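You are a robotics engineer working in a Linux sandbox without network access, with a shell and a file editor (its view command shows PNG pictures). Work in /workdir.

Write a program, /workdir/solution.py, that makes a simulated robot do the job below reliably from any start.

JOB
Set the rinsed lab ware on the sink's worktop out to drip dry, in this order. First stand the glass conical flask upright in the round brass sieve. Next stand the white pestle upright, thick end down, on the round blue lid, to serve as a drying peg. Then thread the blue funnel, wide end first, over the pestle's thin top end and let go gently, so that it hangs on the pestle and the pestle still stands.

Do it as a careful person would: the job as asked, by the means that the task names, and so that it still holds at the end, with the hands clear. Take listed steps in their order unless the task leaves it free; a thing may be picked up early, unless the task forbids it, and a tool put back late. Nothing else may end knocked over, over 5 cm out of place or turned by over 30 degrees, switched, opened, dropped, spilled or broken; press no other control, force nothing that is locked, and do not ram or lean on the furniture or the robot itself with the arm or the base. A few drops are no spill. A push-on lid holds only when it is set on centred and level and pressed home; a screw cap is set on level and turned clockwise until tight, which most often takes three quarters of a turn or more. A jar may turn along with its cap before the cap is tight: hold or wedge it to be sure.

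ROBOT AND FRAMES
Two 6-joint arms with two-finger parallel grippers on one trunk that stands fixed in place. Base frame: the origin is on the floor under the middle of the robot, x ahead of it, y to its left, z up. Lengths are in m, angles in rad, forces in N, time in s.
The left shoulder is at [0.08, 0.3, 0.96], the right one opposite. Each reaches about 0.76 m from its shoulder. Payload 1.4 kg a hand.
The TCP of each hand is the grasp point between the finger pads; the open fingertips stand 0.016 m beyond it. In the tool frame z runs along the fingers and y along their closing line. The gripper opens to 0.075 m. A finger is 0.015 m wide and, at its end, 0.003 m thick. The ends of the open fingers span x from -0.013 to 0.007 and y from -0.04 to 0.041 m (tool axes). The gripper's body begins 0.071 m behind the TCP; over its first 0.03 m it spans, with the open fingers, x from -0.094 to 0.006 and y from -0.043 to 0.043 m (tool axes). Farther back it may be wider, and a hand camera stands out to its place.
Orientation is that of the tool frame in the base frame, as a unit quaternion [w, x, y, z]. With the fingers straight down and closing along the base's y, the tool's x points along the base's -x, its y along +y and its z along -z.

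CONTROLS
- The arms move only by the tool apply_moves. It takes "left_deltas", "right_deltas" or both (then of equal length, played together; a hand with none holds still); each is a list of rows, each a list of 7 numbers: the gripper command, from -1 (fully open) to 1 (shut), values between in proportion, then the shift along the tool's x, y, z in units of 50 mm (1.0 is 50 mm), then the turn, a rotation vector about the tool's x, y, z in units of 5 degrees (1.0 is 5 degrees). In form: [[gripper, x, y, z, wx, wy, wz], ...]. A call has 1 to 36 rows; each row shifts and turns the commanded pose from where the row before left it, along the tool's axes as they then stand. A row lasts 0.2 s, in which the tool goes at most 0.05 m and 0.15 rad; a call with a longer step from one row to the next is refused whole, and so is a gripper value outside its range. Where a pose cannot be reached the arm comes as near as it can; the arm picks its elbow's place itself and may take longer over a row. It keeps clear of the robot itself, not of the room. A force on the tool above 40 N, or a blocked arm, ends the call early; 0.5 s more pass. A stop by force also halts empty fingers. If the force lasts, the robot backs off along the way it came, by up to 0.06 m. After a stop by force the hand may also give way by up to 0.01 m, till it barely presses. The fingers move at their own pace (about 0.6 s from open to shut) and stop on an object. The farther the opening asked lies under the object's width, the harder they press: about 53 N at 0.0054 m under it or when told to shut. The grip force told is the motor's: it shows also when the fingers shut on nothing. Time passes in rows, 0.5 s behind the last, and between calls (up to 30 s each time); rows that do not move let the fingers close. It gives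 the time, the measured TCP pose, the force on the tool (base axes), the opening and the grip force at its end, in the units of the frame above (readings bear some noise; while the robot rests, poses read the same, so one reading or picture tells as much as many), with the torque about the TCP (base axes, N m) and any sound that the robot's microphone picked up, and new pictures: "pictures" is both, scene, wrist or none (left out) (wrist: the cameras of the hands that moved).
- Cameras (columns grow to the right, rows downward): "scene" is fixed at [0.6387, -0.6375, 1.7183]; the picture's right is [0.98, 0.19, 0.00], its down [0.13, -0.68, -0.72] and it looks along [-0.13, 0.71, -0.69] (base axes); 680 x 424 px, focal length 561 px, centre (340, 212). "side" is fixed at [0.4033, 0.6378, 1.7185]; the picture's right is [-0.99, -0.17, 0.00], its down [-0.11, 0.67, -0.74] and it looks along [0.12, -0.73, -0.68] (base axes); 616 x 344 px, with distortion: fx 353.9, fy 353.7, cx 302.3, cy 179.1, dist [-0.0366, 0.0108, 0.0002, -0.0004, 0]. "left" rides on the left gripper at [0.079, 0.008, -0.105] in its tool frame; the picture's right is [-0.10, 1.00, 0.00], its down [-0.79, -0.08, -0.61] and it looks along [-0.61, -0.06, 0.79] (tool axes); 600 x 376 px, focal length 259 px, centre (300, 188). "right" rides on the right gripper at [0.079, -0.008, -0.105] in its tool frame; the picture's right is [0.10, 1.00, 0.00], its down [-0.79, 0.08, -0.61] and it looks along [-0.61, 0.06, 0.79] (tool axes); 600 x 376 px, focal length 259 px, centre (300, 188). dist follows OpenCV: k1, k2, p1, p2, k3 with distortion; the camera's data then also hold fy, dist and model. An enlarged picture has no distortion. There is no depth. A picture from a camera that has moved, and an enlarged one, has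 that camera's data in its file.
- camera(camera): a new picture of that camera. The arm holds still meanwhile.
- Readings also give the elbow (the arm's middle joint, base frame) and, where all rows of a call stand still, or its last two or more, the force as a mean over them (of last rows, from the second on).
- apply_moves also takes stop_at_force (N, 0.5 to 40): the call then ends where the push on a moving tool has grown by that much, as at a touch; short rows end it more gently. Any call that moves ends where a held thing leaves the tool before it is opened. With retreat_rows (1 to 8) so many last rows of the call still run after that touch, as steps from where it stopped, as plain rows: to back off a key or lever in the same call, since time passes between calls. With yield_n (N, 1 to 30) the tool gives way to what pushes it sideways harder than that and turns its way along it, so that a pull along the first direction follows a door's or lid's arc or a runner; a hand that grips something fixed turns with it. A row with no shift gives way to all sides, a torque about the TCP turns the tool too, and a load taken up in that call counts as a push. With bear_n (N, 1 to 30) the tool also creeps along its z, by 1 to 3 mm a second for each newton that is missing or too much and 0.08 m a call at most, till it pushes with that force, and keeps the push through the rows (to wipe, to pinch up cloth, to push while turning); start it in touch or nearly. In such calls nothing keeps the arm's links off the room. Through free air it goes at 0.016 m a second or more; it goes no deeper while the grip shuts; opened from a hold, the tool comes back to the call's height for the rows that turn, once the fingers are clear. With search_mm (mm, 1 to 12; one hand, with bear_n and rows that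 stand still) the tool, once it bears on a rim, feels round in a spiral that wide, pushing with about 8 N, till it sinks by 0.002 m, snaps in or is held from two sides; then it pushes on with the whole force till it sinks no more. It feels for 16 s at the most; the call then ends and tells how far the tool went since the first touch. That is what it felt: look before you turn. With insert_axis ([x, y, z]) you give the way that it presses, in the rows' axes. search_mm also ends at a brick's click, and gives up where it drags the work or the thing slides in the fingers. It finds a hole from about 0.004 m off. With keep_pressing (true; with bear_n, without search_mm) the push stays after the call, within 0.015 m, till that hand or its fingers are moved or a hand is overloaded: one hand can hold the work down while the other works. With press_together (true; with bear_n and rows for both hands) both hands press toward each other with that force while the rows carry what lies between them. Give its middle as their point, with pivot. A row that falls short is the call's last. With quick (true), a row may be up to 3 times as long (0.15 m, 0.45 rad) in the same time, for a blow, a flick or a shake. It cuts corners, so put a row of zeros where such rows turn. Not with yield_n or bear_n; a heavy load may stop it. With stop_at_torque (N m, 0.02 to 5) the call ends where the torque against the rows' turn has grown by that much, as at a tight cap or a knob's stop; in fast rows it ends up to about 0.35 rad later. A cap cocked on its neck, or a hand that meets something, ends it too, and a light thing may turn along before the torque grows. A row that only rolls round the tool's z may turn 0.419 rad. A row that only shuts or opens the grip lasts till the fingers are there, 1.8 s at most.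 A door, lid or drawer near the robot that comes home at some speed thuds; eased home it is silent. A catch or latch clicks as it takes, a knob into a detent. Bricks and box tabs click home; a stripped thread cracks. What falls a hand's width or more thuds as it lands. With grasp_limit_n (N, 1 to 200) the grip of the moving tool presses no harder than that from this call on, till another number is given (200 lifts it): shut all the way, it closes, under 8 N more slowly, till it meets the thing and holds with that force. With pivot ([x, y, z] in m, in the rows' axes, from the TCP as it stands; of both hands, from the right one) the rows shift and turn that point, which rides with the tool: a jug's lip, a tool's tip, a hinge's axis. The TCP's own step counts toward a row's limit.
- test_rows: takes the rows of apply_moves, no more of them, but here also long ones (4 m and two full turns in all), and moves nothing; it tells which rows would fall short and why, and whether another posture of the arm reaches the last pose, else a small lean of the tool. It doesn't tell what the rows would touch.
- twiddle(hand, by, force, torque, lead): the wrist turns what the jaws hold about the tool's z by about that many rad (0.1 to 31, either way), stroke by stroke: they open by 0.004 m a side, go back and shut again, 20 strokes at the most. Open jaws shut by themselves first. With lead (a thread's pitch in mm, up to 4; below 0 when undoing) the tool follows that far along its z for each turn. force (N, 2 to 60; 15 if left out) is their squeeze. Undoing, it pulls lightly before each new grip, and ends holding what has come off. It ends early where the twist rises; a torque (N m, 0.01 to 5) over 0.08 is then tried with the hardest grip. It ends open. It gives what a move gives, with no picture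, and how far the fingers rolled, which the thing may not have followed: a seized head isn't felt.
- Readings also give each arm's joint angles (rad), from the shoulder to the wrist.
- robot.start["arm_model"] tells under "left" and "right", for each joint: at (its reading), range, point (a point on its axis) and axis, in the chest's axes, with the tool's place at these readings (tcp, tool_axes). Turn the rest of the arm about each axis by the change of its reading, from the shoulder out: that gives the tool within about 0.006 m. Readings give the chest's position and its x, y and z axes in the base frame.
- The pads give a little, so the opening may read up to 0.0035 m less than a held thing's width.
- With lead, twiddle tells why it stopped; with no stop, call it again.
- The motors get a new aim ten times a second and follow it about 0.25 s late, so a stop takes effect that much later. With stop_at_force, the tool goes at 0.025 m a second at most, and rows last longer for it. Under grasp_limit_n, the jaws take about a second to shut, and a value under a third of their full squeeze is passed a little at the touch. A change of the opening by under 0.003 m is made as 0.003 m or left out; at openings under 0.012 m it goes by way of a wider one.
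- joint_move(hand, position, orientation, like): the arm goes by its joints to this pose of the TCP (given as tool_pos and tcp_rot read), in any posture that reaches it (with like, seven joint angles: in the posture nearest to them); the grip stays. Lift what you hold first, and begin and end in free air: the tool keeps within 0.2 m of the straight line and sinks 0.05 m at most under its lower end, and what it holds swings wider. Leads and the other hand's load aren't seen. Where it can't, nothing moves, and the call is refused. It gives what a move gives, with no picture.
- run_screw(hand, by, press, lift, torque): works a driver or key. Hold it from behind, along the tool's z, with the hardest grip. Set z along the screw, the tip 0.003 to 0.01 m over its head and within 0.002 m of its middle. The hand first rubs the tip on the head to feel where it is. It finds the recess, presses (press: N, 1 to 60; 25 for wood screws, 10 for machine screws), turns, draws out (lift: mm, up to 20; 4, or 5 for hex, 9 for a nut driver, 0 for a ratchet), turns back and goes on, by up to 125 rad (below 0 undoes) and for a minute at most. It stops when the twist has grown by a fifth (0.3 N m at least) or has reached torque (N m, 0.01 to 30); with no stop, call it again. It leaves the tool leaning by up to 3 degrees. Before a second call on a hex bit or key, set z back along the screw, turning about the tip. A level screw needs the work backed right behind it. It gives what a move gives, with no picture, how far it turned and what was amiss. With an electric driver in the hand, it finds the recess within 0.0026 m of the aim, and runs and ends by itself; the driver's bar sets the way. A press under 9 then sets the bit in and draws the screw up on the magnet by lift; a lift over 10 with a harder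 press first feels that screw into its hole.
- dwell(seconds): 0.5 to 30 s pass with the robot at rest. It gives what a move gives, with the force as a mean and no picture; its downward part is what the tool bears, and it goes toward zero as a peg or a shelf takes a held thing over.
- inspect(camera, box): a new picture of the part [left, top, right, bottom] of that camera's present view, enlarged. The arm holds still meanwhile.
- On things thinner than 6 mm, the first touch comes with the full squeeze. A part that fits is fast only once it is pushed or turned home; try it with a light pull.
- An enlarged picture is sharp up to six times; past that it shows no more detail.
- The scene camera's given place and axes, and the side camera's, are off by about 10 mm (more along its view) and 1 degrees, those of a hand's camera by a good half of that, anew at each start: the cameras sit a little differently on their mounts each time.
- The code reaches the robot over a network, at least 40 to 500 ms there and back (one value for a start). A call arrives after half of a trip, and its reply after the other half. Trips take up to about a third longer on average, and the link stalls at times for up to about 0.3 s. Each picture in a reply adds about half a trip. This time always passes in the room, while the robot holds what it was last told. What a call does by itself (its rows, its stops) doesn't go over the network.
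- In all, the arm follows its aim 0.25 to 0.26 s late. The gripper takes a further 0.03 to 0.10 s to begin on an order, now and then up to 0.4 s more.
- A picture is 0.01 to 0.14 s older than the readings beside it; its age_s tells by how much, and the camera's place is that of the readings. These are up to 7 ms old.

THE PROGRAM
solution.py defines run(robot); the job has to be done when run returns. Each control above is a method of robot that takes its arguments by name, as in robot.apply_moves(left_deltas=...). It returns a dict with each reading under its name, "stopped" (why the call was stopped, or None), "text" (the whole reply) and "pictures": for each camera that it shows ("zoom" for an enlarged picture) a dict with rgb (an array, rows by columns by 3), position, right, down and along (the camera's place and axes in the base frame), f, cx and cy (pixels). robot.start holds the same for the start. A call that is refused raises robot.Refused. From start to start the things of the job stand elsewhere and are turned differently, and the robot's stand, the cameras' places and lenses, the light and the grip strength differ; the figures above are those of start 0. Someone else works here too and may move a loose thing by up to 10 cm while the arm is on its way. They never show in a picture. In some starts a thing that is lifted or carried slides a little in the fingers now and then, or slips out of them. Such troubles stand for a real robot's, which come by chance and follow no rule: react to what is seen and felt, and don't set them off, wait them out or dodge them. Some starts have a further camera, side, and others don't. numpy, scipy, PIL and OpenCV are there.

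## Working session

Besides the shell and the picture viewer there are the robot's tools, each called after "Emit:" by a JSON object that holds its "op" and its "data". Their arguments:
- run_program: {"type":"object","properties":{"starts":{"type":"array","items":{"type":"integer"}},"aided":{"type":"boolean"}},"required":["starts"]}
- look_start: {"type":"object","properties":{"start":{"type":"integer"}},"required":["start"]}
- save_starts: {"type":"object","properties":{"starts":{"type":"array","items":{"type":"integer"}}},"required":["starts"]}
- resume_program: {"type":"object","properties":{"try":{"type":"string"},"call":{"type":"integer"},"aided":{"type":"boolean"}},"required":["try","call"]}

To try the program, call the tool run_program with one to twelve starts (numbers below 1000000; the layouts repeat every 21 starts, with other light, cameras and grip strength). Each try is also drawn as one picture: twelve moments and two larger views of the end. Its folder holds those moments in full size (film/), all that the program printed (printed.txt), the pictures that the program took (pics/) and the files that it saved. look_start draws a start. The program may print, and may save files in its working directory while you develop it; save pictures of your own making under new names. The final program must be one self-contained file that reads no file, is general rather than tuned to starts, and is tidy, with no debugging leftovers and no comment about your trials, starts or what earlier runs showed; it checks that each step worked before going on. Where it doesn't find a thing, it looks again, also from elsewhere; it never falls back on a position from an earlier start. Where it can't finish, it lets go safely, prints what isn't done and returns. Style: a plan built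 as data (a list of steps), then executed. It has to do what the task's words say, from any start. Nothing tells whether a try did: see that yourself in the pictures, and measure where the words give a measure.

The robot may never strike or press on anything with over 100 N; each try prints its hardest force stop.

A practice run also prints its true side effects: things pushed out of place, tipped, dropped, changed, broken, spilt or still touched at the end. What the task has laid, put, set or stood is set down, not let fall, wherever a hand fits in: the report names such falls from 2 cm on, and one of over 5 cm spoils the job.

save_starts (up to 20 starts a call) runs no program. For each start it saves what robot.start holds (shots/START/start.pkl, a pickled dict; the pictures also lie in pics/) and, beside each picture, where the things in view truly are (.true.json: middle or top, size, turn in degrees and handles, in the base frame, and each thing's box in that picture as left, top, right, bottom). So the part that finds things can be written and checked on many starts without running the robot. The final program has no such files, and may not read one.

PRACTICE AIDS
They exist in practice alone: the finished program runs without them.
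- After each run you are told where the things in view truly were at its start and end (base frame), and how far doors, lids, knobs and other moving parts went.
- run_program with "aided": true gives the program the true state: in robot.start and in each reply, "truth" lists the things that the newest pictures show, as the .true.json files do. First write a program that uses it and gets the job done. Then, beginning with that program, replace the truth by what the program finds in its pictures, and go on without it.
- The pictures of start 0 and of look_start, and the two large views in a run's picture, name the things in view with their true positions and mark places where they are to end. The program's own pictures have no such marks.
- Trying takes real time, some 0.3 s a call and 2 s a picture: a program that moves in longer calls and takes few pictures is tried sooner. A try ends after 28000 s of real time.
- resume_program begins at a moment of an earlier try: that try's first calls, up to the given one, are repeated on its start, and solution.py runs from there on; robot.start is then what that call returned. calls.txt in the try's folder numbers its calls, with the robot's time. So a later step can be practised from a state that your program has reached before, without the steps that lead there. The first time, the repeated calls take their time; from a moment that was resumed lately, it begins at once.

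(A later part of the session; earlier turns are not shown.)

```bash
cd /workdir; ls; wc -l src/*.py; cat build.sh; cat src/a_head.py src/b_things.py
```

```text
__pycache__
build.sh
dev
pics
runs
shots
solution.py
src
start0
  120 src/a_head.py
  128 src/b_things.py
  178 src/c_view.py
  172 src/d_arm.py
  198 src/e_plan.py
  165 src/f_sight.py
  380 src/g_job.py
 1341 total
cd /workdir; cat src/a_head.py src/b_things.py src/c_view.py src/d_arm.py src/e_plan.py src/f_sight.py src/g_job.py > solution.py
[ "$1" = final ] || cat dev/hook.py >> solution.py
python -m py_compile solution.py && wc -l solution.py
"""Set the rinsed lab ware out to drip dry: flask in the sieve, pestle on the lid, funnel on the pestle."""
import collections
import copy
import functools
import itertools

import cv2
import numpy as np
from scipy.ndimage import gaussian_filter1d, grey_dilation
from scipy.spatial.transform import Rotation

WORKTOP = 0.91
UP = np.array([0.0, 0.0, 1.0])
SEEN = 0.03  # the evidence from which a thing counts as seen in a picture

# The things are solids of revolution. Lengths in mm, profiles as (radius, height) from the axis round to the axis.
#   profile: the outer shape       rings: profile corners that show as whole circles (glass)
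#   bulk: what to keep clear of    floor: the height at which another thing rests on it
#   grip: heights to take it at, the best first    room: how far off its middle a thing may be set
#   shallow: how far beyond the TCP its axis may lie in a grasp    mass: in g
SHAPES = {
    "flask": dict(profile=[(0, 0), (41, 3), (15.9, 109), (15.9, 142), (17.7, 144.3), (0, 144.3)],
                  rings=(1, 4), grip=(116, 124, 132), shallow=14, mass=220, faintest=0.28, band=1.2),
    "pestle": dict(profile=[(0, 0), (9.5, 0), (15.5, 4.5), (17.7, 11), (17.3, 18), (12, 40), (10, 52), (9, 116),
                            (6.5, 120), (0, 120)], grip=(80, 94, 108), shallow=10, mass=200, floor=47.5, faintest=0.4),
    "funnel": dict(profile=[(0, 0), (57.5, 0), (57.5, 6), (8.1, 72), (5.9, 125), (0, 125)], grip=(88, 100, 112),
                   shallow=10, mass=100,
                   bulk=[(0, 0), (77, 0), (77, 4), (57.5, 6), (8.1, 72), (5.9, 125), (0, 125)]),
    "sieve": dict(profile=[(0, 0), (100, 0), (100, 50), (0, 50)], floor=10, room=30,
                  bulk=[(0, 0), (100, 0), (100, 50), (97, 50), (97, 10), (0, 10)]),
    "lid": dict(profile=[(0, 0), (67.5, 0), (67.5, 12), (0, 12)], floor=3, room=15,
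                bulk=[(0, 0), (67.5, 0), (67.5, 12), (65, 12), (65, 3), (0, 3)]),
}


def unit(v):
    return v / np.maximum(np.linalg.norm(v, axis=-1, keepdims=True), 1e-12)


def turn(rotvec):
    return Rotation.from_rotvec(rotvec).as_matrix()


def rotvec_of(R):
    return Rotation.from_matrix(R).as_rotvec()


def swing(a, b):
    """The smallest rotation that takes direction a to direction b."""
    axis = np.cross(a, b)
    return turn(unit(axis) * np.arctan2(np.linalg.norm(axis), np.dot(a, b)))


def heading(angle):
    return np.stack([np.cos(angle), np.sin(angle), np.zeros_like(angle)], -1)


def tool_axes(yaw, pitch, roll=0.0):
    """The tool's axes, pointing along yaw and down by pitch, with the closing line rolled out of the level."""
    yaw, pitch, roll = np.broadcast_arrays(np.asarray(yaw, float), pitch, roll)
    z = heading(yaw) * np.cos(pitch)[..., None] - UP * np.sin(pitch)[..., None]
    level = heading(yaw + np.pi / 2)
    y = level * np.cos(roll)[..., None] + np.cross(z, level) * np.sin(roll)[..., None]
    return np.stack([np.cross(y, z), y, z], -1)


def grid(*axes):
    return np.stack(np.meshgrid(*axes, indexing="ij"), -1).reshape(-1, len(axes))


def span(half, step):
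    n = int(round(half / step))
    return np.arange(-n, n + 1) * step


class Trouble(Exception):
    """A step did not go as meant."""
    weight = 2


class Change(Trouble):
    """A thing is no longer where the move was planned for."""
    weight = 1


class DeadEnd(Trouble):
    """There is no way on from how things are seen to stand."""
    weight = 7


class Body:
    """A rigid frame: place p and axes R."""

    def __init__(self, p, R=None):
        self.p = np.array(p, float)
        self.R = np.eye(3) if R is None else np.array(R, float)

    def __matmul__(self, other):
        return Body(self.p + self.R @ other.p, self.R @ other.R)

    def inverse(self):
        return Body(-self.R.T @ self.p, self.R.T)

    def place(self, points):
        return points @ self.R.T + self.p

    def put(self, other):
        self.p, self.R = other.p.copy(), other.R.copy()

    def shifted(self, by):
        return Body(self.p + by, self.R)

    def moved(self, twist):
        """A copy, shifted by twist[:3] and turned about its origin by twist[3:]."""
        twin = copy.copy(self)
        twin.p, twin.R = self.p + twist[:3], turn(twist[3:]) @ self.R
        return twin

    def twist_to(self, other):
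        return np.r_[other.p - self.p, rotvec_of(other.R @ self.R.T)]


class Thing(Body):
    """A solid of revolution; p is the middle of its foot, the z of R its axis."""
    CELL, REACH, BELOW = 0.002, 0.24, 0.12

    def __init__(self, name, p=(0, 0, WORKTOP), R=None):
        super().__init__(p, R)
        shape = SHAPES[name]
        self.name = name
        self.profile = np.array(shape["profile"]) / 1000
        self.bulk = np.array(shape.get("bulk", shape["profile"])) / 1000
        self.rings, self.faintest = shape.get("rings", ()), shape.get("faintest", 0.62)
        self.grips = np.array(shape.get("grip", ())) / 1000
        self.floor, self.room, self.band, self.shallow, self.mass = (
            shape.get(key, 0) / 1000 for key in ("floor", "room", "band", "shallow", "mass"))
        self.width, self.height = self.profile.max(0)
        free = np.ones((int(0.4 / self.CELL), int(self.REACH / self.CELL)), np.uint8)
        cv2.fillPoly(free, [np.round((self.bulk + [0, self.BELOW]) / self.CELL).astype(np.int32)], 0)
        self.field = cv2.distanceTransform(free, cv2.DIST_L2, 5) * self.CELL

    @property
    def axis(self):
        return self.R[:, 2]

    @property
    def middle(self):
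        return self.at(self.height / 2)

    @property
    def tilt(self):
        return np.degrees(np.arccos(np.clip(self.axis[2], -1, 1)))

    def at(self, h):
        return self.p + h * self.axis

    def offset(self, points):
        """How far points lie to the side of its foot."""
        return np.linalg.norm((points - self.p)[..., :2], axis=-1)

    def radius(self, h):
        return np.interp(h, self.profile[1:-1, 1], self.profile[1:-1, 0])

    def distance(self, points):
        q = (points - self.p) @ self.R
        rows, cols = self.field.shape
        row = np.clip((q[..., 2] + self.BELOW) / self.CELL + 0.5, 0, rows - 1).astype(int)
        col = np.minimum(np.hypot(q[..., 0], q[..., 1]) / self.CELL + 0.5, cols - 1).astype(int)
        return self.field[row, col]

    def skin(self):
        """Points over its surface, in its own frame."""
        heights = self.height * np.array([0.2, 0.4, 0.65, 1])
        rings = [(self.bulk[:, 0].max(), 0.0), *zip(self.radius(heights), heights)]
        return np.vstack([r * heading(np.linspace(0, 2 * np.pi, max(4, int(r / 0.003)), endpoint=False)) + h * UP
                          for r, h in rings])

    def outline(self, eye, count=120):
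        """About so many points and tangents of the edges that it shows to a camera at eye."""
        step = (2 * self.height + 8 * self.width) / count
        e = self.R.T @ (eye - self.p)
        facing = np.arctan2(e[1], e[0])
        corner, side = self.profile, np.diff(self.profile, axis=0)
        normal = unit(side[:, ::-1] * [1, -1])
        cosine = (normal * (corner[:-1] - [0, e[2]])).sum(1) / np.maximum(normal[:, 0] * np.hypot(*e[:2]), 1e-9)
        limb = np.arccos(np.clip(cosine, -1, 1))
        points, tangents = [], []
        for k, sign in itertools.product(range(1, len(side)), (-1, 1)):
            if side[k - 1, 0] * side[k, 1] > side[k - 1, 1] * side[k, 0]:
                low, high = (0, np.pi) if k in self.rings else sorted(limb[k - 1:k + 1])
                angle = facing + sign * (low + (high - low) * spread((high - low) * corner[k, 0], step))
                points.append(corner[k, 0] * heading(angle) + corner[k, 1] * UP)
                tangents.append(heading(angle + np.pi / 2))
            if abs(cosine[k]) < 1:
                plane = np.array([heading(facing + sign * limb[k]), UP])
                along = spread(np.hypot(*side[k]), step)[:, None]
                points.append((corner[k] + along * side[k]) @ plane)
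                tangents.append(np.ones_like(along) * unit(side[k]) @ plane)
        points, tangents = np.vstack(points) @ self.R.T + self.p, np.vstack(tangents) @ self.R.T
        if self.rings:
            return points, tangents
        shown = ~self.pierced(eye, points, -0.0007)[0].any(1)
        return points[shown], tangents[shown]

    def pierced(self, eye, points, margin):
        """For samples along the rays from eye: whether they are inside, their radii, and how far towards the point."""
        e, rays = self.R.T @ (eye - self.p), (points - eye) @ self.R
        length = np.linalg.norm(rays, axis=1, keepdims=True)
        size = np.hypot(self.height / 2, self.width)
        t = (rays / length @ (self.height / 2 * UP - e))[:, None] + np.linspace(-size, size, 40)
        q = e + t[..., None] * (rays / length)[:, None]
        r, h = np.hypot(q[..., 0], q[..., 1]), q[..., 2]
        return (np.abs(h - self.height / 2) < self.height / 2 + margin) & (r < self.radius(h) + margin), r, t / length

    def hides(self, eye, points):
        """Which of the points it hides from a camera at eye; a dish does so with its wall alone."""
        inside, r, way = self.pierced(eye, points, 0.002)
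        return (inside & (way > 0) & (way < 1) & (r > (self.width - 0.006 if self.room else -1))).any(1)


def spread(length, step):
    """Fractions that lie about step apart along a length."""
    n = int(round(length / step))
    return (np.arange(n) + 0.5) / max(n, 1)


class Fingers(Body):
    """The two fingers' edges as their own hand's camera sees them; the frame is the tool's."""
    EDGE = np.array([(-39.5, 1.6, -22), (-5.8, 0, 16), (6.8, 0, 16), (6.8, 3, 16), (6.8, 7.7, -10.2),
                     (6.8, 21, -42)]) / 1000

    def __init__(self, arm):
        super().__init__(arm.p, arm.R)
        self.gap, self.faintest, self.band = arm.gap, 0.5, 0

    @property
    def middle(self):
        return self.p

    def outline(self, eye, count=120):
        points, tangents = [], []
        for sign in (-1, 1):
            edge = (self.EDGE + [0, self.gap / 2, 0]) * [1, sign, 1]
            for a, b in zip(edge, edge[1:]):
                along = spread(np.linalg.norm(b - a), 0.26 / count)[:, None]
                points.append(a + along * (b - a))
                tangents.append(np.ones_like(along) * unit(b - a))
        return np.vstack(points) @ self.R.T + self.p, np.vstack(tangents) @ self.R.T
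```

```bash
cd /workdir; cat src/d_arm.py
```

```text
def capped(twist, shift, angle):
    return np.concatenate([part * min(1, most / (np.linalg.norm(part) + 1e-9))
                           for part, most in ((twist[:3], shift), (twist[3:], angle))])


class Arm(Body):
    """One arm. Its frame is the tool's true pose: the readings corrected by what the cameras have shown."""
    WRIST = np.array([-0.043, 0.0, -0.167])
    WRIST_LINK = 0.0737
    FULL_GAP = 0.075
    LADEN = 0.004  # how much more of its length it spares when it carries something
    LINK_BALLS = 12
    COMPASS = heading(np.arange(24) * np.pi / 12)

    def __init__(self, robot, name):
        self.robot, self.name = robot, name
        joints = np.array(robot.start["arm_model"][name]["point"]) + robot.start["chest position"]
        self.base = joints[0] * [1, 1, 0]
        self.shoulder = np.hypot(*(joints[1] - joints[0])[:2]), joints[1][2]
        self.upper, self.fore = np.linalg.norm(joints[3] - joints[1]), np.linalg.norm(joints[4] - joints[3])
        self.read = self.aim = self.sighted = self.reading(robot.start)
        super().__init__(self.read.p, self.read.R)
        self.gap, self.grip, self.held = robot.start[name + "_finger_gap"], -1.0, None
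        self.spare = 0.003  # nearer than this to its full length, the arm is unsteady
        self.ground = self.COMPASS @ self.base + 0.2  # how far its working ground extends each way

    def reading(self, reply):
        w, x, y, z = reply[self.name + "_tcp_rot"]
        return Body(reply[self.name + "_tool_pos"], Rotation.from_quat([x, y, z, w]).as_matrix())

    def note(self, reply):
        """Move the pose, and what is held, by as much as the readings have moved."""
        read, before = self.reading(reply), self.inverse()
        self.put(Body(self.p + read.p - self.read.p, read.R @ self.read.R.T @ self.R))
        if self.held:
            self.held.put(self @ before @ self.held)
        self.read, self.gap = read, reply[self.name + "_finger_gap"]

    def as_read(self, p, R):
        return p - self.p + self.read.p, R @ self.R.T @ self.read.R

    def bearing(self, p):
        return np.arctan2(p[..., 1] - self.base[1], p[..., 0] - self.base[0])

    def distance(self, p):
        return np.hypot(p[..., 1] - self.base[1], p[..., 0] - self.base[0])

    def take_in(self, p):
        """Widen its working ground to a little beyond a place."""
        self.ground = np.maximum(self.ground, self.COMPASS @ (p + 0.06 * heading(self.bearing(p))))

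    def posture(self, p, R):
        """For tool poses: how far inside its limits the arm stays (m), and its shoulder, elbow and wrist."""
        p, R = self.as_read(p, R)
        centre = p + R @ self.WRIST
        out = heading(self.bearing(centre))
        forward, rise = (R[..., 2] * out).sum(-1), R[..., 2, 2]
        slope = np.arctan2(rise, forward)
        wrist = centre - self.WRIST_LINK * (out * np.cos(slope)[..., None] + UP * np.sin(slope)[..., None])
        shoulder = self.base + out * self.shoulder[0] + UP * self.shoulder[1]
        far, high = ((wrist - shoulder) * out).sum(-1), (wrist - shoulder)[..., 2]
        length = np.maximum(np.hypot(far, high), 1e-3)
        lift = np.arctan2(high, far) + np.arccos(
            np.clip((self.upper ** 2 + length ** 2 - self.fore ** 2) / (2 * self.upper * length), -1, 1))
        elbow = shoulder + self.upper * (out * np.cos(lift)[..., None] + UP * np.sin(lift)[..., None])
        bend = np.arctan2((wrist - elbow)[..., 2], ((wrist - elbow) * out).sum(-1)) - slope
        slack = np.minimum.reduce([self.upper + self.fore - self.spare - length, length - 0.12, 0.3 * (1.75 - bend),
                                   0.3 * (bend + 1.25), 0.3 * (np.hypot(forward, rise) - 0.3), 0.3 * (2.9 - lift)])
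        return slack, shoulder, elbow, wrist

    def hand_balls(self, gap):
        """Balls (x, y, z, radius) in the tool frame that cover fingers, gripper, wrist and camera."""
        finger = np.array([(1, 3, 11, 6), (0, 4, -3, 7), (-1, 6, -18, 8), (-3, 9, -34, 10), (-5, 12, -50, 12),
                           (-5, 12, -66, 12), (-18, 5, -12, 8), (-28, 8, -34, 14), (-36, 10, -58, 18),
                           (-68, 10, -60, 18)]) + [0, 500 * gap, 0, 0]
        side = 9 if self.name == "left" else -9
        body = [(x, y, -84, 20) for x in (-14, -44, -74) for y in (-28, 0, 28)]
        body += [(-43, 0, -120, 32), (-43, 0, -160, 33), (-43, 0, -200, 36), (-90, 0, -167, 36)]
        body += [(x, side, -117, 9) for x in (0, 20, 40, 60)] + [(87, side, -116, 17)]
        return np.vstack([finger, finger * [1, -1, 1, 1], body]) / 1000

    def balls(self, p, R, gap, load=None):
        """For tool poses: the arm's slack, and middles and radii of balls that cover the arm and its load."""
        local = self.hand_balls(gap)
        if load is not None:
            local = np.vstack([local, np.c_[load, np.zeros(len(load))]])
        slack, shoulder, elbow, wrist = self.posture(p, R)
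        links = [elbow + abs(t) * ((wrist if t < 0 else shoulder) - elbow) for t in np.linspace(-1, 1, self.LINK_BALLS)]
        middles = np.concatenate([p[..., None, :] + local[:, :3] @ np.swapaxes(R, -1, -2), np.stack(links, -2)], -2)
        return slack, middles, np.r_[local[:, 3], np.full(len(links), 0.042)]

    def send(self, rows, aim):
        try:
            reply = self.robot.apply_moves(**{self.name + "_deltas": rows})
        except self.robot.Refused as refusal:
            raise Trouble(f"a move was refused: {refusal}") from refusal
        self.note(reply)
        self.aim = self.read if reply["stopped"] else aim
        if reply["stopped"]:
            if "force" in reply["stopped"] and self.posture(aim.p, aim.R)[0] < 2 * self.LADEN:
                self.spare += 0.004
            raise Trouble(f"the {self.name} arm stopped: {reply['stopped']}")

    def within_reach(self, pose):
        """The pose, drawn in where it lies beyond the stretched arm."""
        beyond = np.clip((self.LADEN if self.held else 0) - self.posture(pose.p, pose.R)[0], 0, 0.03)
        return pose.shifted(-beyond * heading(self.bearing(pose.p))) if self.distance(pose.p) > 0.4 else pose

    def command(self, poses):
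        """Play true poses, one to a row."""
        for part in np.array_split(poses, -(-len(poses) // 36)):
            rows, aim = [], self.aim
            for pose in map(self.within_reach, part):
                before, aim = aim, Body(*self.as_read(pose.p, pose.R))
                step = before.inverse() @ aim
                rows.append([self.grip, *(step.p / 0.05).tolist(), *(np.degrees(rotvec_of(step.R)) / 5).tolist()])
            self.send(rows, aim)

    @property
    def lead(self):
        """The twist by which the command runs ahead of the soft joints."""
        return self.read.twist_to(self.aim)

    def bearing_lead(self, pose):
        """The lead that bears the arm and its load at a pose, against weight and friction."""
        mass = self.held.mass if self.held else 0
        across = heading(self.bearing(pose.p) + np.pi / 2)
        return np.r_[(0.006 + 0.16 * mass) * self.distance(pose.p) * UP, -0.28 * mass * across]

    def follow(self, poses, speed, lead=None):
        """Go through poses at speed (m/s), starting and ending softly."""
        keys = [self.moved(self.lead)]
        keys += [pose.moved(self.bearing_lead(pose) if lead is None else lead) for pose in poses]
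        twists = [a.twist_to(b) for a, b in zip(keys, keys[1:])]
        marks = np.cumsum([0] + [max(np.linalg.norm(twist[:3]) / (0.2 * speed),
                                     np.linalg.norm(twist[3:]) / min(0.09, 0.8 * speed), 1e-6) for twist in twists])
        pace = np.r_[0.35, np.ones(int(marks[-1]) + 1), 0.35]
        places = np.interp(np.cumsum(pace) / pace.sum() * marks[-1], marks, np.arange(len(keys))) * (1 - 1e-9)
        self.command([keys[int(s)].moved(s % 1 * twists[int(s)]) for s in places])

    def slide(self, goal, within=0.002, tries=5, speed=0.05):
        """Go straight to a near goal, and work off what the soft joints leave of the way."""
        goal = self.within_reach(goal)
        usual = self.bearing_lead(goal) / 2
        rising = goal.p[2] > self.p[2] + 0.008
        self.follow([goal], speed, None if rising else usual + capped(self.lead - usual, 0.02, 0.04))
        for _ in range(tries):
            miss = self.twist_to(goal)
            if np.linalg.norm(miss[:3]) < within and np.linalg.norm(miss[3:]) < max(0.012, 4 * within):
                break
            lead = self.lead - miss + capped(miss, 0.01, 0.03)
            self.follow([goal], speed, usual + capped(lead - usual, 0.025, 0.05))
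        if np.linalg.norm(goal.p - self.p) > 0.02:
            raise Trouble(f"the {self.name} arm did not get where it should")

    def set_gap(self, gap):
        self.grip = float(1 - 2 * gap / self.FULL_GAP)
        self.send([[self.grip, 0, 0, 0, 0, 0, 0]], self.aim)

    def to_polar(self, pose):
        """A pose as bearing, distance, height, yaw off the bearing, pitch and roll."""
        bearing, z = self.bearing(pose.p), pose.R[:, 2]
        off = (np.arctan2(z[1], z[0]) - bearing + np.pi) % (2 * np.pi) - np.pi
        return np.array([bearing, self.distance(pose.p), pose.p[2], off, np.arctan2(-z[2], np.hypot(*z[:2])),
                         np.arctan2(pose.R[2, 1], -pose.R[2, 0])])

    def from_polar(self, q):
        bearing, distance, height, off, pitch, roll = np.moveaxis(q, -1, 0)
        return (self.base + distance[..., None] * heading(bearing) + height[..., None] * UP,
                tool_axes(bearing + off, pitch, roll))
```

```bash
cd /workdir; cat src/g_job.py
```

```text
# thing: what the hand takes    target: what it is brought to
# off: how far from the target's middle the thing may end (m)    lean: how far it may lean then (degrees)
# stages: the heights over its seat at which it is measured on the way down, and the error allowed to the side (m)
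Fetch = collections.namedtuple("Fetch", "words thing target")
Put = collections.namedtuple("Put", "words thing target off lean stages")

PLAN = [
    Fetch("have the flask within reach, drawing it nearer with the funnel if need be", "funnel", "flask"),
    Put("stand the flask upright in the sieve", "flask", "sieve", 0.055, 6, ((0.008, 0.008), (-0.001, 0.015))),
    Put("stand the pestle upright on the lid", "pestle", "lid", 0.045, 5, ((0.006, 0.006), (-0.0025, 0.012))),
    Put("hang the funnel on the pestle", "funnel", "pestle", 0.012, 25,
        ((0.025, 0.005), (0.007, 0.0025), (0.001, 0.004))),
]
SET_ASIDE = ((0.006, 0.008), (-0.002, 0.015))
PATIENCE = 30

# Where a free hand looks from: turn off the bearing to its subject, distance from the base, height, pitch.
PERCHES = [(0.0, 0.24, 1.15, 0.95), (0.25, 0.30, 1.18, 0.75), (-0.25, 0.28, 1.22, 0.7)]
WORK_AREA = np.array([0.6, -0.05, WORKTOP]), 0.65


class Job:
    """Carries out the steps of a plan."""

    def __init__(self, robot):
        self.arms = [Arm(robot, "left"), Arm(robot, "right")]
        self.sight = Sight(robot, self.arms)
        self.things = self.sight.things
        self.homes = {}
        self.reach = dict.fromkeys(self.things.values(), 0.785)

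    def other(self, arm):
        return self.arms[arm is self.arms[0]]

    def obstacles(self, besides=None):
        held = [arm.held for arm in self.arms]
        return [thing for thing in self.homes if thing is not besides and thing not in held]

    def distance(self, thing):
        return min(arm.distance(thing.p) for arm in self.arms)

    def is_done(self, step):
        thing, target = self.things[step.thing], self.things[step.target]
        if isinstance(step, Fetch):
            return self.distance(target) < self.reach[target] or target.p[2] > WORKTOP + 0.005
        if not all(body in self.sight.known and body in self.obstacles() for body in (thing, target)):
            return False
        rest = 0 if target.room else target.height - target.floor
        miss = thing.at(rest) - target.at(target.floor + rest)
        return np.hypot(*miss[:2]) < step.off and abs(miss[2]) < 0.008 and thing.tilt < step.lean

    # Looking

    def wake(self):
        """Check the hands' cameras, and bring the hands up from in front of the cupboard."""
        for camera in self.sight.cameras:
            if camera.rig in self.arms:
                self.sight.calibrate(camera)
        for arm in self.arms:
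            bearing, _, z = arm.to_polar(arm)[:3]
            way = [bearing, 0.24, max(z, 1.0), 0, 1.4, 0], [bearing, 0.24, 1.15, 0, 1.05, 0]
            arm.follow([Body(*arm.from_polar(np.array(q))) for q in way], 0.18)
            self.perch(arm, WORK_AREA[0])

    def perch(self, arm, subject, place=PERCHES[0]):
        """Take a free hand out of the way, to where its camera sees the subject."""
        aside, far, z, pitch = place
        goal = Body(*arm.from_polar(np.array([arm.bearing(subject) + aside, far, z, -aside, pitch, 0])))
        if np.linalg.norm(arm.twist_to(goal) / [1, 1, 1, 6, 6, 6]) > 0.045:
            arm.follow(route(arm, goal, self.obstacles(), self.other(arm)), 0.16)

    def search(self):
        """Find the things whose place is not known: near where they were, then all over, then from elsewhere."""
        def missing():
            return [thing for thing in self.things.values() if thing not in self.sight.known]

        for thing in missing():
            if thing in self.homes:
                self.sight.find([thing], thing.p * [1, 1, 0] + WORKTOP * UP, 0.13)
        for place in PERCHES:
            for arm in self.arms:
                if missing() and not arm.held:
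                    self.perch(arm, np.mean([thing.p for thing in self.homes] or [WORK_AREA[0]], 0), place)
            if missing():
                self.sight.find(missing(), *WORK_AREA)
            if missing() and self.sight.known:
                self.sight.find(missing(), np.mean([thing.p for thing in self.sight.known], 0), 0.3)
            for thing in self.sight.known:
                self.homes.setdefault(thing, thing.p.copy())
                for arm in self.arms:
                    arm.take_in(thing.p)
        if missing():
            raise DeadEnd("not found standing: " + ", ".join(thing.name for thing in missing()))

    def check(self, arm, focus, count):
        """Look at the things in focus with the hand's own camera and so many others; react to what has changed."""
        sight, before = self.sight, {thing: thing.p.copy() for thing in self.obstacles()}
        if arm.held and arm.gap < 0.006:
            raise Trouble(f"the {arm.held.name} has left the hand")
        for thing, vote in sight.look(focus, sight.best_cameras(focus, count, arm)).items():
            if vote > -0.05 or sight.look([thing], sight.best_cameras([thing], 4, arm))[thing] > 0:
                continue
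            if thing is arm.held:
                sight.loosen(thing, variances(np.array([6, 6, 20]), 6))
                if sight.look([thing], sight.best_cameras([thing], 4, arm))[thing] < 0:
                    raise Trouble(f"the {thing.name} is not seen in the hand")
            elif not sight.confirm(thing, thing.p) or thing.offset(before[thing]) > 0.008:
                raise Change(f"the {thing.name} has moved")

    # Choosing

    def free_spots(self, thing):
        """Bare places on the worktop, between where the things stood."""
        rims = np.vstack([home + other.width * heading(span(np.pi, 0.4)) for other, home in self.homes.items()])
        hull = cv2.convexHull(rims[:, :2].astype(np.float32))
        spots = np.vstack([self.homes[thing], grid(np.arange(0.3, 0.9, 0.025), span(0.7, 0.025), [WORKTOP])])
        free = np.array([cv2.pointPolygonTest(hull, tuple(spot[:2]), True) > thing.width - 0.004 for spot in spots])
        for other in self.obstacles(thing):
            free &= other.offset(spots) > other.bulk[:, 0].max() + thing.bulk[:, 0].max() + 0.012
        return spots[free]

    def ways_on(self, arm, thing, support, grasps):
        """For each grasp, the best Way to set the thing on the support."""
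        feet, extra, rise = seats(arm, support)
        yaws, costs = place_costs(arm, grasps, feet, rise, self.obstacles(thing))
        costs += extra
        return [Way(costs[k, i], feet[i], yaws[k, i], rise) for k, i in enumerate(costs.argmin(1))]

    def ways_aside(self, arm, thing, grasps, aim=None, near=None):
        """The same for a bare spot: one from which an arm can go on with the aim, or else one near a given place."""
        spots = self.free_spots(thing)
        if not len(spots):
            return [Way(np.inf, None, None, LIFT)] * len(grasps)
        yaws, costs = place_costs(arm, grasps, spots, LIFT, self.obstacles(thing))
        for i in np.flatnonzero(costs.min(0) < IMPOSSIBLE):
            costs[:, i] += min(self.best_grasp(hand, thing, spots[i], aim)[0] for hand in self.arms) if aim \
                else 500 * np.linalg.norm((spots[i] - near)[:2])
        return [Way(costs[k, i] + DETOUR, spots[i], yaws[k, i], LIFT) for k, i in enumerate(costs.argmin(1))]

    def aim(self, step):
        """A function that tells what it would cost an arm to finish the step from each of some grasps."""
        thing, target = self.things[step.thing], self.things[step.target]

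        @functools.lru_cache(None)
        def drawing(arm, *grasp):
            others = [other for other in self.obstacles(thing) if other is not target]
            setting = arm, thing, held_pose(np.array(grasp)), target, others
            return strokes(*setting, best_stroke(*setting))[0][0]

        if isinstance(step, Fetch):
            return lambda arm, grasps: [drawing(arm, *grasp) for grasp in grasps]
        return lambda arm, grasps: [way.cost for way in self.ways_on(arm, thing, target, grasps)]

    def best_grasp(self, arm, thing, foot, aim):
        """The cheapest grasp of the thing standing at foot, as (cost, arm, grasp, yaw)."""
        grasps, yaws, costs = pick_costs(arm, thing, foot, self.obstacles(thing))
        if not len(grasps):
            return np.inf, arm, None, None
        costs += aim(arm, grasps)
        return costs.min(), arm, grasps[costs.argmin()], yaws[costs.argmin()]

    def choose(self, thing, aim, arms):
        """The arm, grasp and yaw to take a thing with: straight to the aim, or by way of a bare spot."""
        def detour(arm, grasps):
            return [way.cost for way in self.ways_aside(arm, thing, grasps, aim)]

        options = []
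        for how in (aim, detour):
            options += [self.best_grasp(arm, thing, thing.p, how) for arm in arms]
            cost, *choice = min(options, key=lambda option: option[0])
            if cost < DETOUR + 10:
                break
        if cost > IMPOSSIBLE:
            self.note_shortfall(thing)
            self.sight.known.remove(thing)
            raise DeadEnd(f"the {thing.name} cannot be taken to where it is needed")
        return choice

    def note_shortfall(self, thing):
        """Remember that the thing could not be taken from as far as it stands."""
        self.reach[thing] = max(NEAR_ENOUGH + 0.01, min(self.reach[thing], self.distance(thing) - 0.008))

    # Acting

    def travel(self, arm, goal, focus):
        """Go to the goal in legs, and look after each whether all is as it was."""
        way = route(arm, goal, self.obstacles(), self.other(arm))
        steps = np.linalg.norm(np.diff([pose.p for pose in way], axis=0), axis=1)
        legs = np.digitize(np.r_[np.cumsum(steps[::-1])[::-1], 0], (0.05, 0.12, 0.19, 0.3))
        hold = arm.held and held_grasp(arm)[1]
        for leg, poses in itertools.groupby(zip(legs, way), key=lambda pair: pair[0]):
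            arm.follow([pose for _, pose in poses], 0.07 if arm.held else 0.14)
            self.check(arm, self.sight.known if leg else focus, 1 if leg else 3)
            if arm.held and leg and held_grasp(arm)[1] > hold + 0.009:
                raise Change(f"the {arm.held.name} has slid in the fingers")

    def pick(self, thing, target, aim):
        """Take a standing thing and lift it; gives the arm."""
        def pose(back):
            return Body(*drawn_back(*grip_pose(thing.p, yaw, grasp), back))

        arm, grasp, yaw = self.choose(thing, aim, self.arms)
        self.perch(self.other(arm), (thing.p + target.p) / 2)
        self.travel(arm, pose(STAND_OFF), [thing])
        _, grasp, yaw = self.choose(thing, aim, [arm])
        if np.linalg.norm(pose(STAND_OFF).p - arm.p) > 0.025:
            self.travel(arm, pose(STAND_OFF), [thing])
        arm.slide(pose(STAND_OFF), 0.004)
        for back in (0.03, 0, 0, 0):
            arm.slide(pose(back), 0.003 if back else 0.002)
            self.check(arm, [thing], 1)
            if np.all(np.abs((arm.within_reach(pose(0)).p - arm.p) @ arm.R) < (0.005, 0.002, 0.003)):
                break
        miss = (pose(0).p - arm.p) @ arm.R
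        if grasp[2] + miss[2] > thing.shallow + 0.002:
            self.note_shortfall(thing)
            raise Trouble(f"the fingers fall short of the {thing.name}")
        if np.any(np.abs(miss) > (0.009, 0.005, 0.012)):
            raise Trouble(f"the fingers did not get round the {thing.name}")
        arm.set_gap(0)
        if abs(arm.gap - 2 * thing.radius(grasp[1])) > 0.009:
            raise Trouble(f"the fingers did not shut on the {thing.name}")
        arm.held = thing
        self.sight.loosen(thing, variances(2.5, 2.5))
        arm.slide(arm.shifted(LIFT * UP), 0.012, 3, 0.035)
        self.check(arm, [thing], 2)
        return arm

    def place(self, arm, way, support=None, stages=SET_ASIDE):
        """Set the held thing down that Way, on the support or on the worktop."""
        thing, (cost, foot, yaw, rise) = arm.held, way
        if cost > IMPOSSIBLE:
            raise DeadEnd(f"no place within reach for the {thing.name}")
        focus, offset = ([thing, support], foot - support.p) if support else ([thing], None)
        *above, (depth, leeway) = ((rise, 0.007),) + stages

        def seat(height):
            return (support.p + offset if support else foot) + height * UP

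        def is_at(height, aside, up, tilt):
            miss = thing.p - seat(height)
            return np.hypot(*miss[:2]) < aside and abs(miss[2]) < up and thing.tilt < tilt

        def go_to(height, tries):
            arm.slide(upright_pose(arm, seat(height), yaw), 0.0012 + abs(height) / 40, tries, 0.04)
            self.check(arm, focus, 3 if height < 0.01 else 2)

        def line_up(height, aside):
            for ease in (1, 1.25, 1.5, 1.75, 2):
                if is_at(height, ease * aside, ease * (0.0025 + height / 4), ease * 1.3):
                    return
                go_to(height, 3)
            raise Trouble(f"the {thing.name} could not be lined up")

        self.perch(self.other(arm), foot)
        self.travel(arm, upright_pose(arm, seat(rise), yaw), focus)
        for stage in above:
            line_up(*stage)
        for ease in (1, 1.3, 1.6, None):
            go_to(depth, 4)
            if not ease:
                raise Trouble(f"the {thing.name} did not come to rest")
            if is_at(0, ease * leeway, ease * 0.005, ease * 2.5):
                break
            go_to(above[-1][0], 3)
            line_up(*above[-1])
        self.let_go(arm)
        self.sight.loosen(thing, variances(3, 3))
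        if support:
            self.sight.loosen(support, variances(np.array([1.5, 1.5, 0.3]), 0.5))
        self.check(arm, focus, 3)
        if thing.tilt < 4 and (not support or support.room):
            self.sight.stand(thing, thing.middle, 2)

    def draw_nearer(self, arm, thing):
        """Draw a standing thing towards the arm with the rim of what it holds."""
        def setting():
            return arm, arm.held, arm.inverse() @ arm.held, thing, self.obstacles(thing)

        def way():
            cost, p, R = strokes(*setting(), choice)
            if cost[0] > IMPOSSIBLE:
                raise DeadEnd(f"the {thing.name} is out of reach")
            return [arm.within_reach(Body(place, R[0, 0])) for place in p[0]]

        choice = best_stroke(*setting())
        self.perch(self.other(arm), thing.p)
        self.travel(arm, way()[0], [arm.held, thing])
        poses = way()
        self.sight.known.remove(thing)
        thing.p = thing.p + (poses[-1].p - poses[0].p) * [1, 1, 0]
        for pose in poses:
            arm.slide(pose, 0.004, 3, 0.035)
        if not self.sight.confirm(thing, thing.p):
            raise Change(f"the {thing.name} has not come as far as meant")

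    def let_go(self, arm):
        """Open the hand, gently at first, and draw it back."""
        arm.held = None
        arm.set_gap(min(arm.gap + 0.007, arm.FULL_GAP))
        arm.set_gap(arm.FULL_GAP)
        arm.follow([Body(*drawn_back(arm.p, arm.R, STAND_OFF))], 0.06)

    def recover(self):
        """After trouble: give up a thing that has left the hand, and get clear of the things."""
        for arm in self.arms:
            if arm.held and arm.gap < 0.006:
                self.sight.known.remove(arm.held)
                arm.held = None
            if arm.held:
                skin = arm.held.place(arm.held.skin())
                if min(skin[:, 2].min() - WORKTOP, *(thing.distance(skin).min() for thing in self.obstacles())) < 0.012:
                    arm.follow([arm.shifted(0.02 * UP)], 0.04)
            elif arm.grip > -1 or any(thing.distance(arm.p) < 0.03 for thing in self.obstacles()):
                self.let_go(arm)

    def put_back(self):
        """Set down whatever is held, as near to its first place as may be."""
        for arm in self.arms:
            if arm.held:
                self.place(arm, self.ways_aside(arm, arm.held, held_grasp(arm)[None], near=self.homes[arm.held])[0])

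    def advance(self, step):
        """Bring a step nearer to its end."""
        thing, target, aim = self.things[step.thing], self.things[step.target], self.aim(step)
        arm = next((arm for arm in self.arms if arm.held is thing), None)
        if not arm:
            self.put_back()
            arm = self.pick(thing, target, aim)
        grasps = held_grasp(arm)[None]
        cost = aim(arm, grasps)[0]
        detour = self.ways_aside(arm, thing, grasps, aim)[0] if cost > DETOUR + 10 else None
        if grasps[0, 1] > thing.height - 0.004 and target.offset(thing.p) > target.width + thing.width:
            print(f"the {thing.name} hangs by its very top: taking it anew")
            self.place(arm, self.ways_aside(arm, thing, grasps, near=thing.p)[0])
        elif detour and detour.cost < cost:
            self.place(arm, detour)
        elif isinstance(step, Fetch):
            self.draw_nearer(arm, target)
        else:
            self.place(arm, self.ways_on(arm, thing, target, grasps)[0], target, step.stages)

    def withdraw(self):
        """Put down what is still held, take both hands clear, and look over the work."""
        self.put_back()
        for arm in self.arms:
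            self.perch(arm, np.mean([thing.p for thing in self.homes] or [WORK_AREA[0]], 0))
        if self.sight.known:
            self.check(self.arms[0], self.sight.known, 3)

    def execute(self, plan):
        """Work at the first step that is not done, until all hold or patience is spent; gives the steps not done."""
        def todo():
            return [step for step in plan if not self.is_done(step)]

        patience, prepare = PATIENCE, self.wake
        while patience > -PATIENCE / 4:
            try:
                prepare()
                if patience > 0:
                    self.search()
                if patience > 0 and todo():
                    self.advance(todo()[0])
                else:
                    self.withdraw()
                    if patience <= 0 or not todo():
                        break
                patience -= 1
            except Trouble as trouble:
                print(trouble)
                patience = max(patience - trouble.weight, min(patience - 2, 0))
            prepare = self.recover
        return todo()


def run(robot):
    for step in Job(robot).execute(PLAN):
        print("Not done:", step.words)
```

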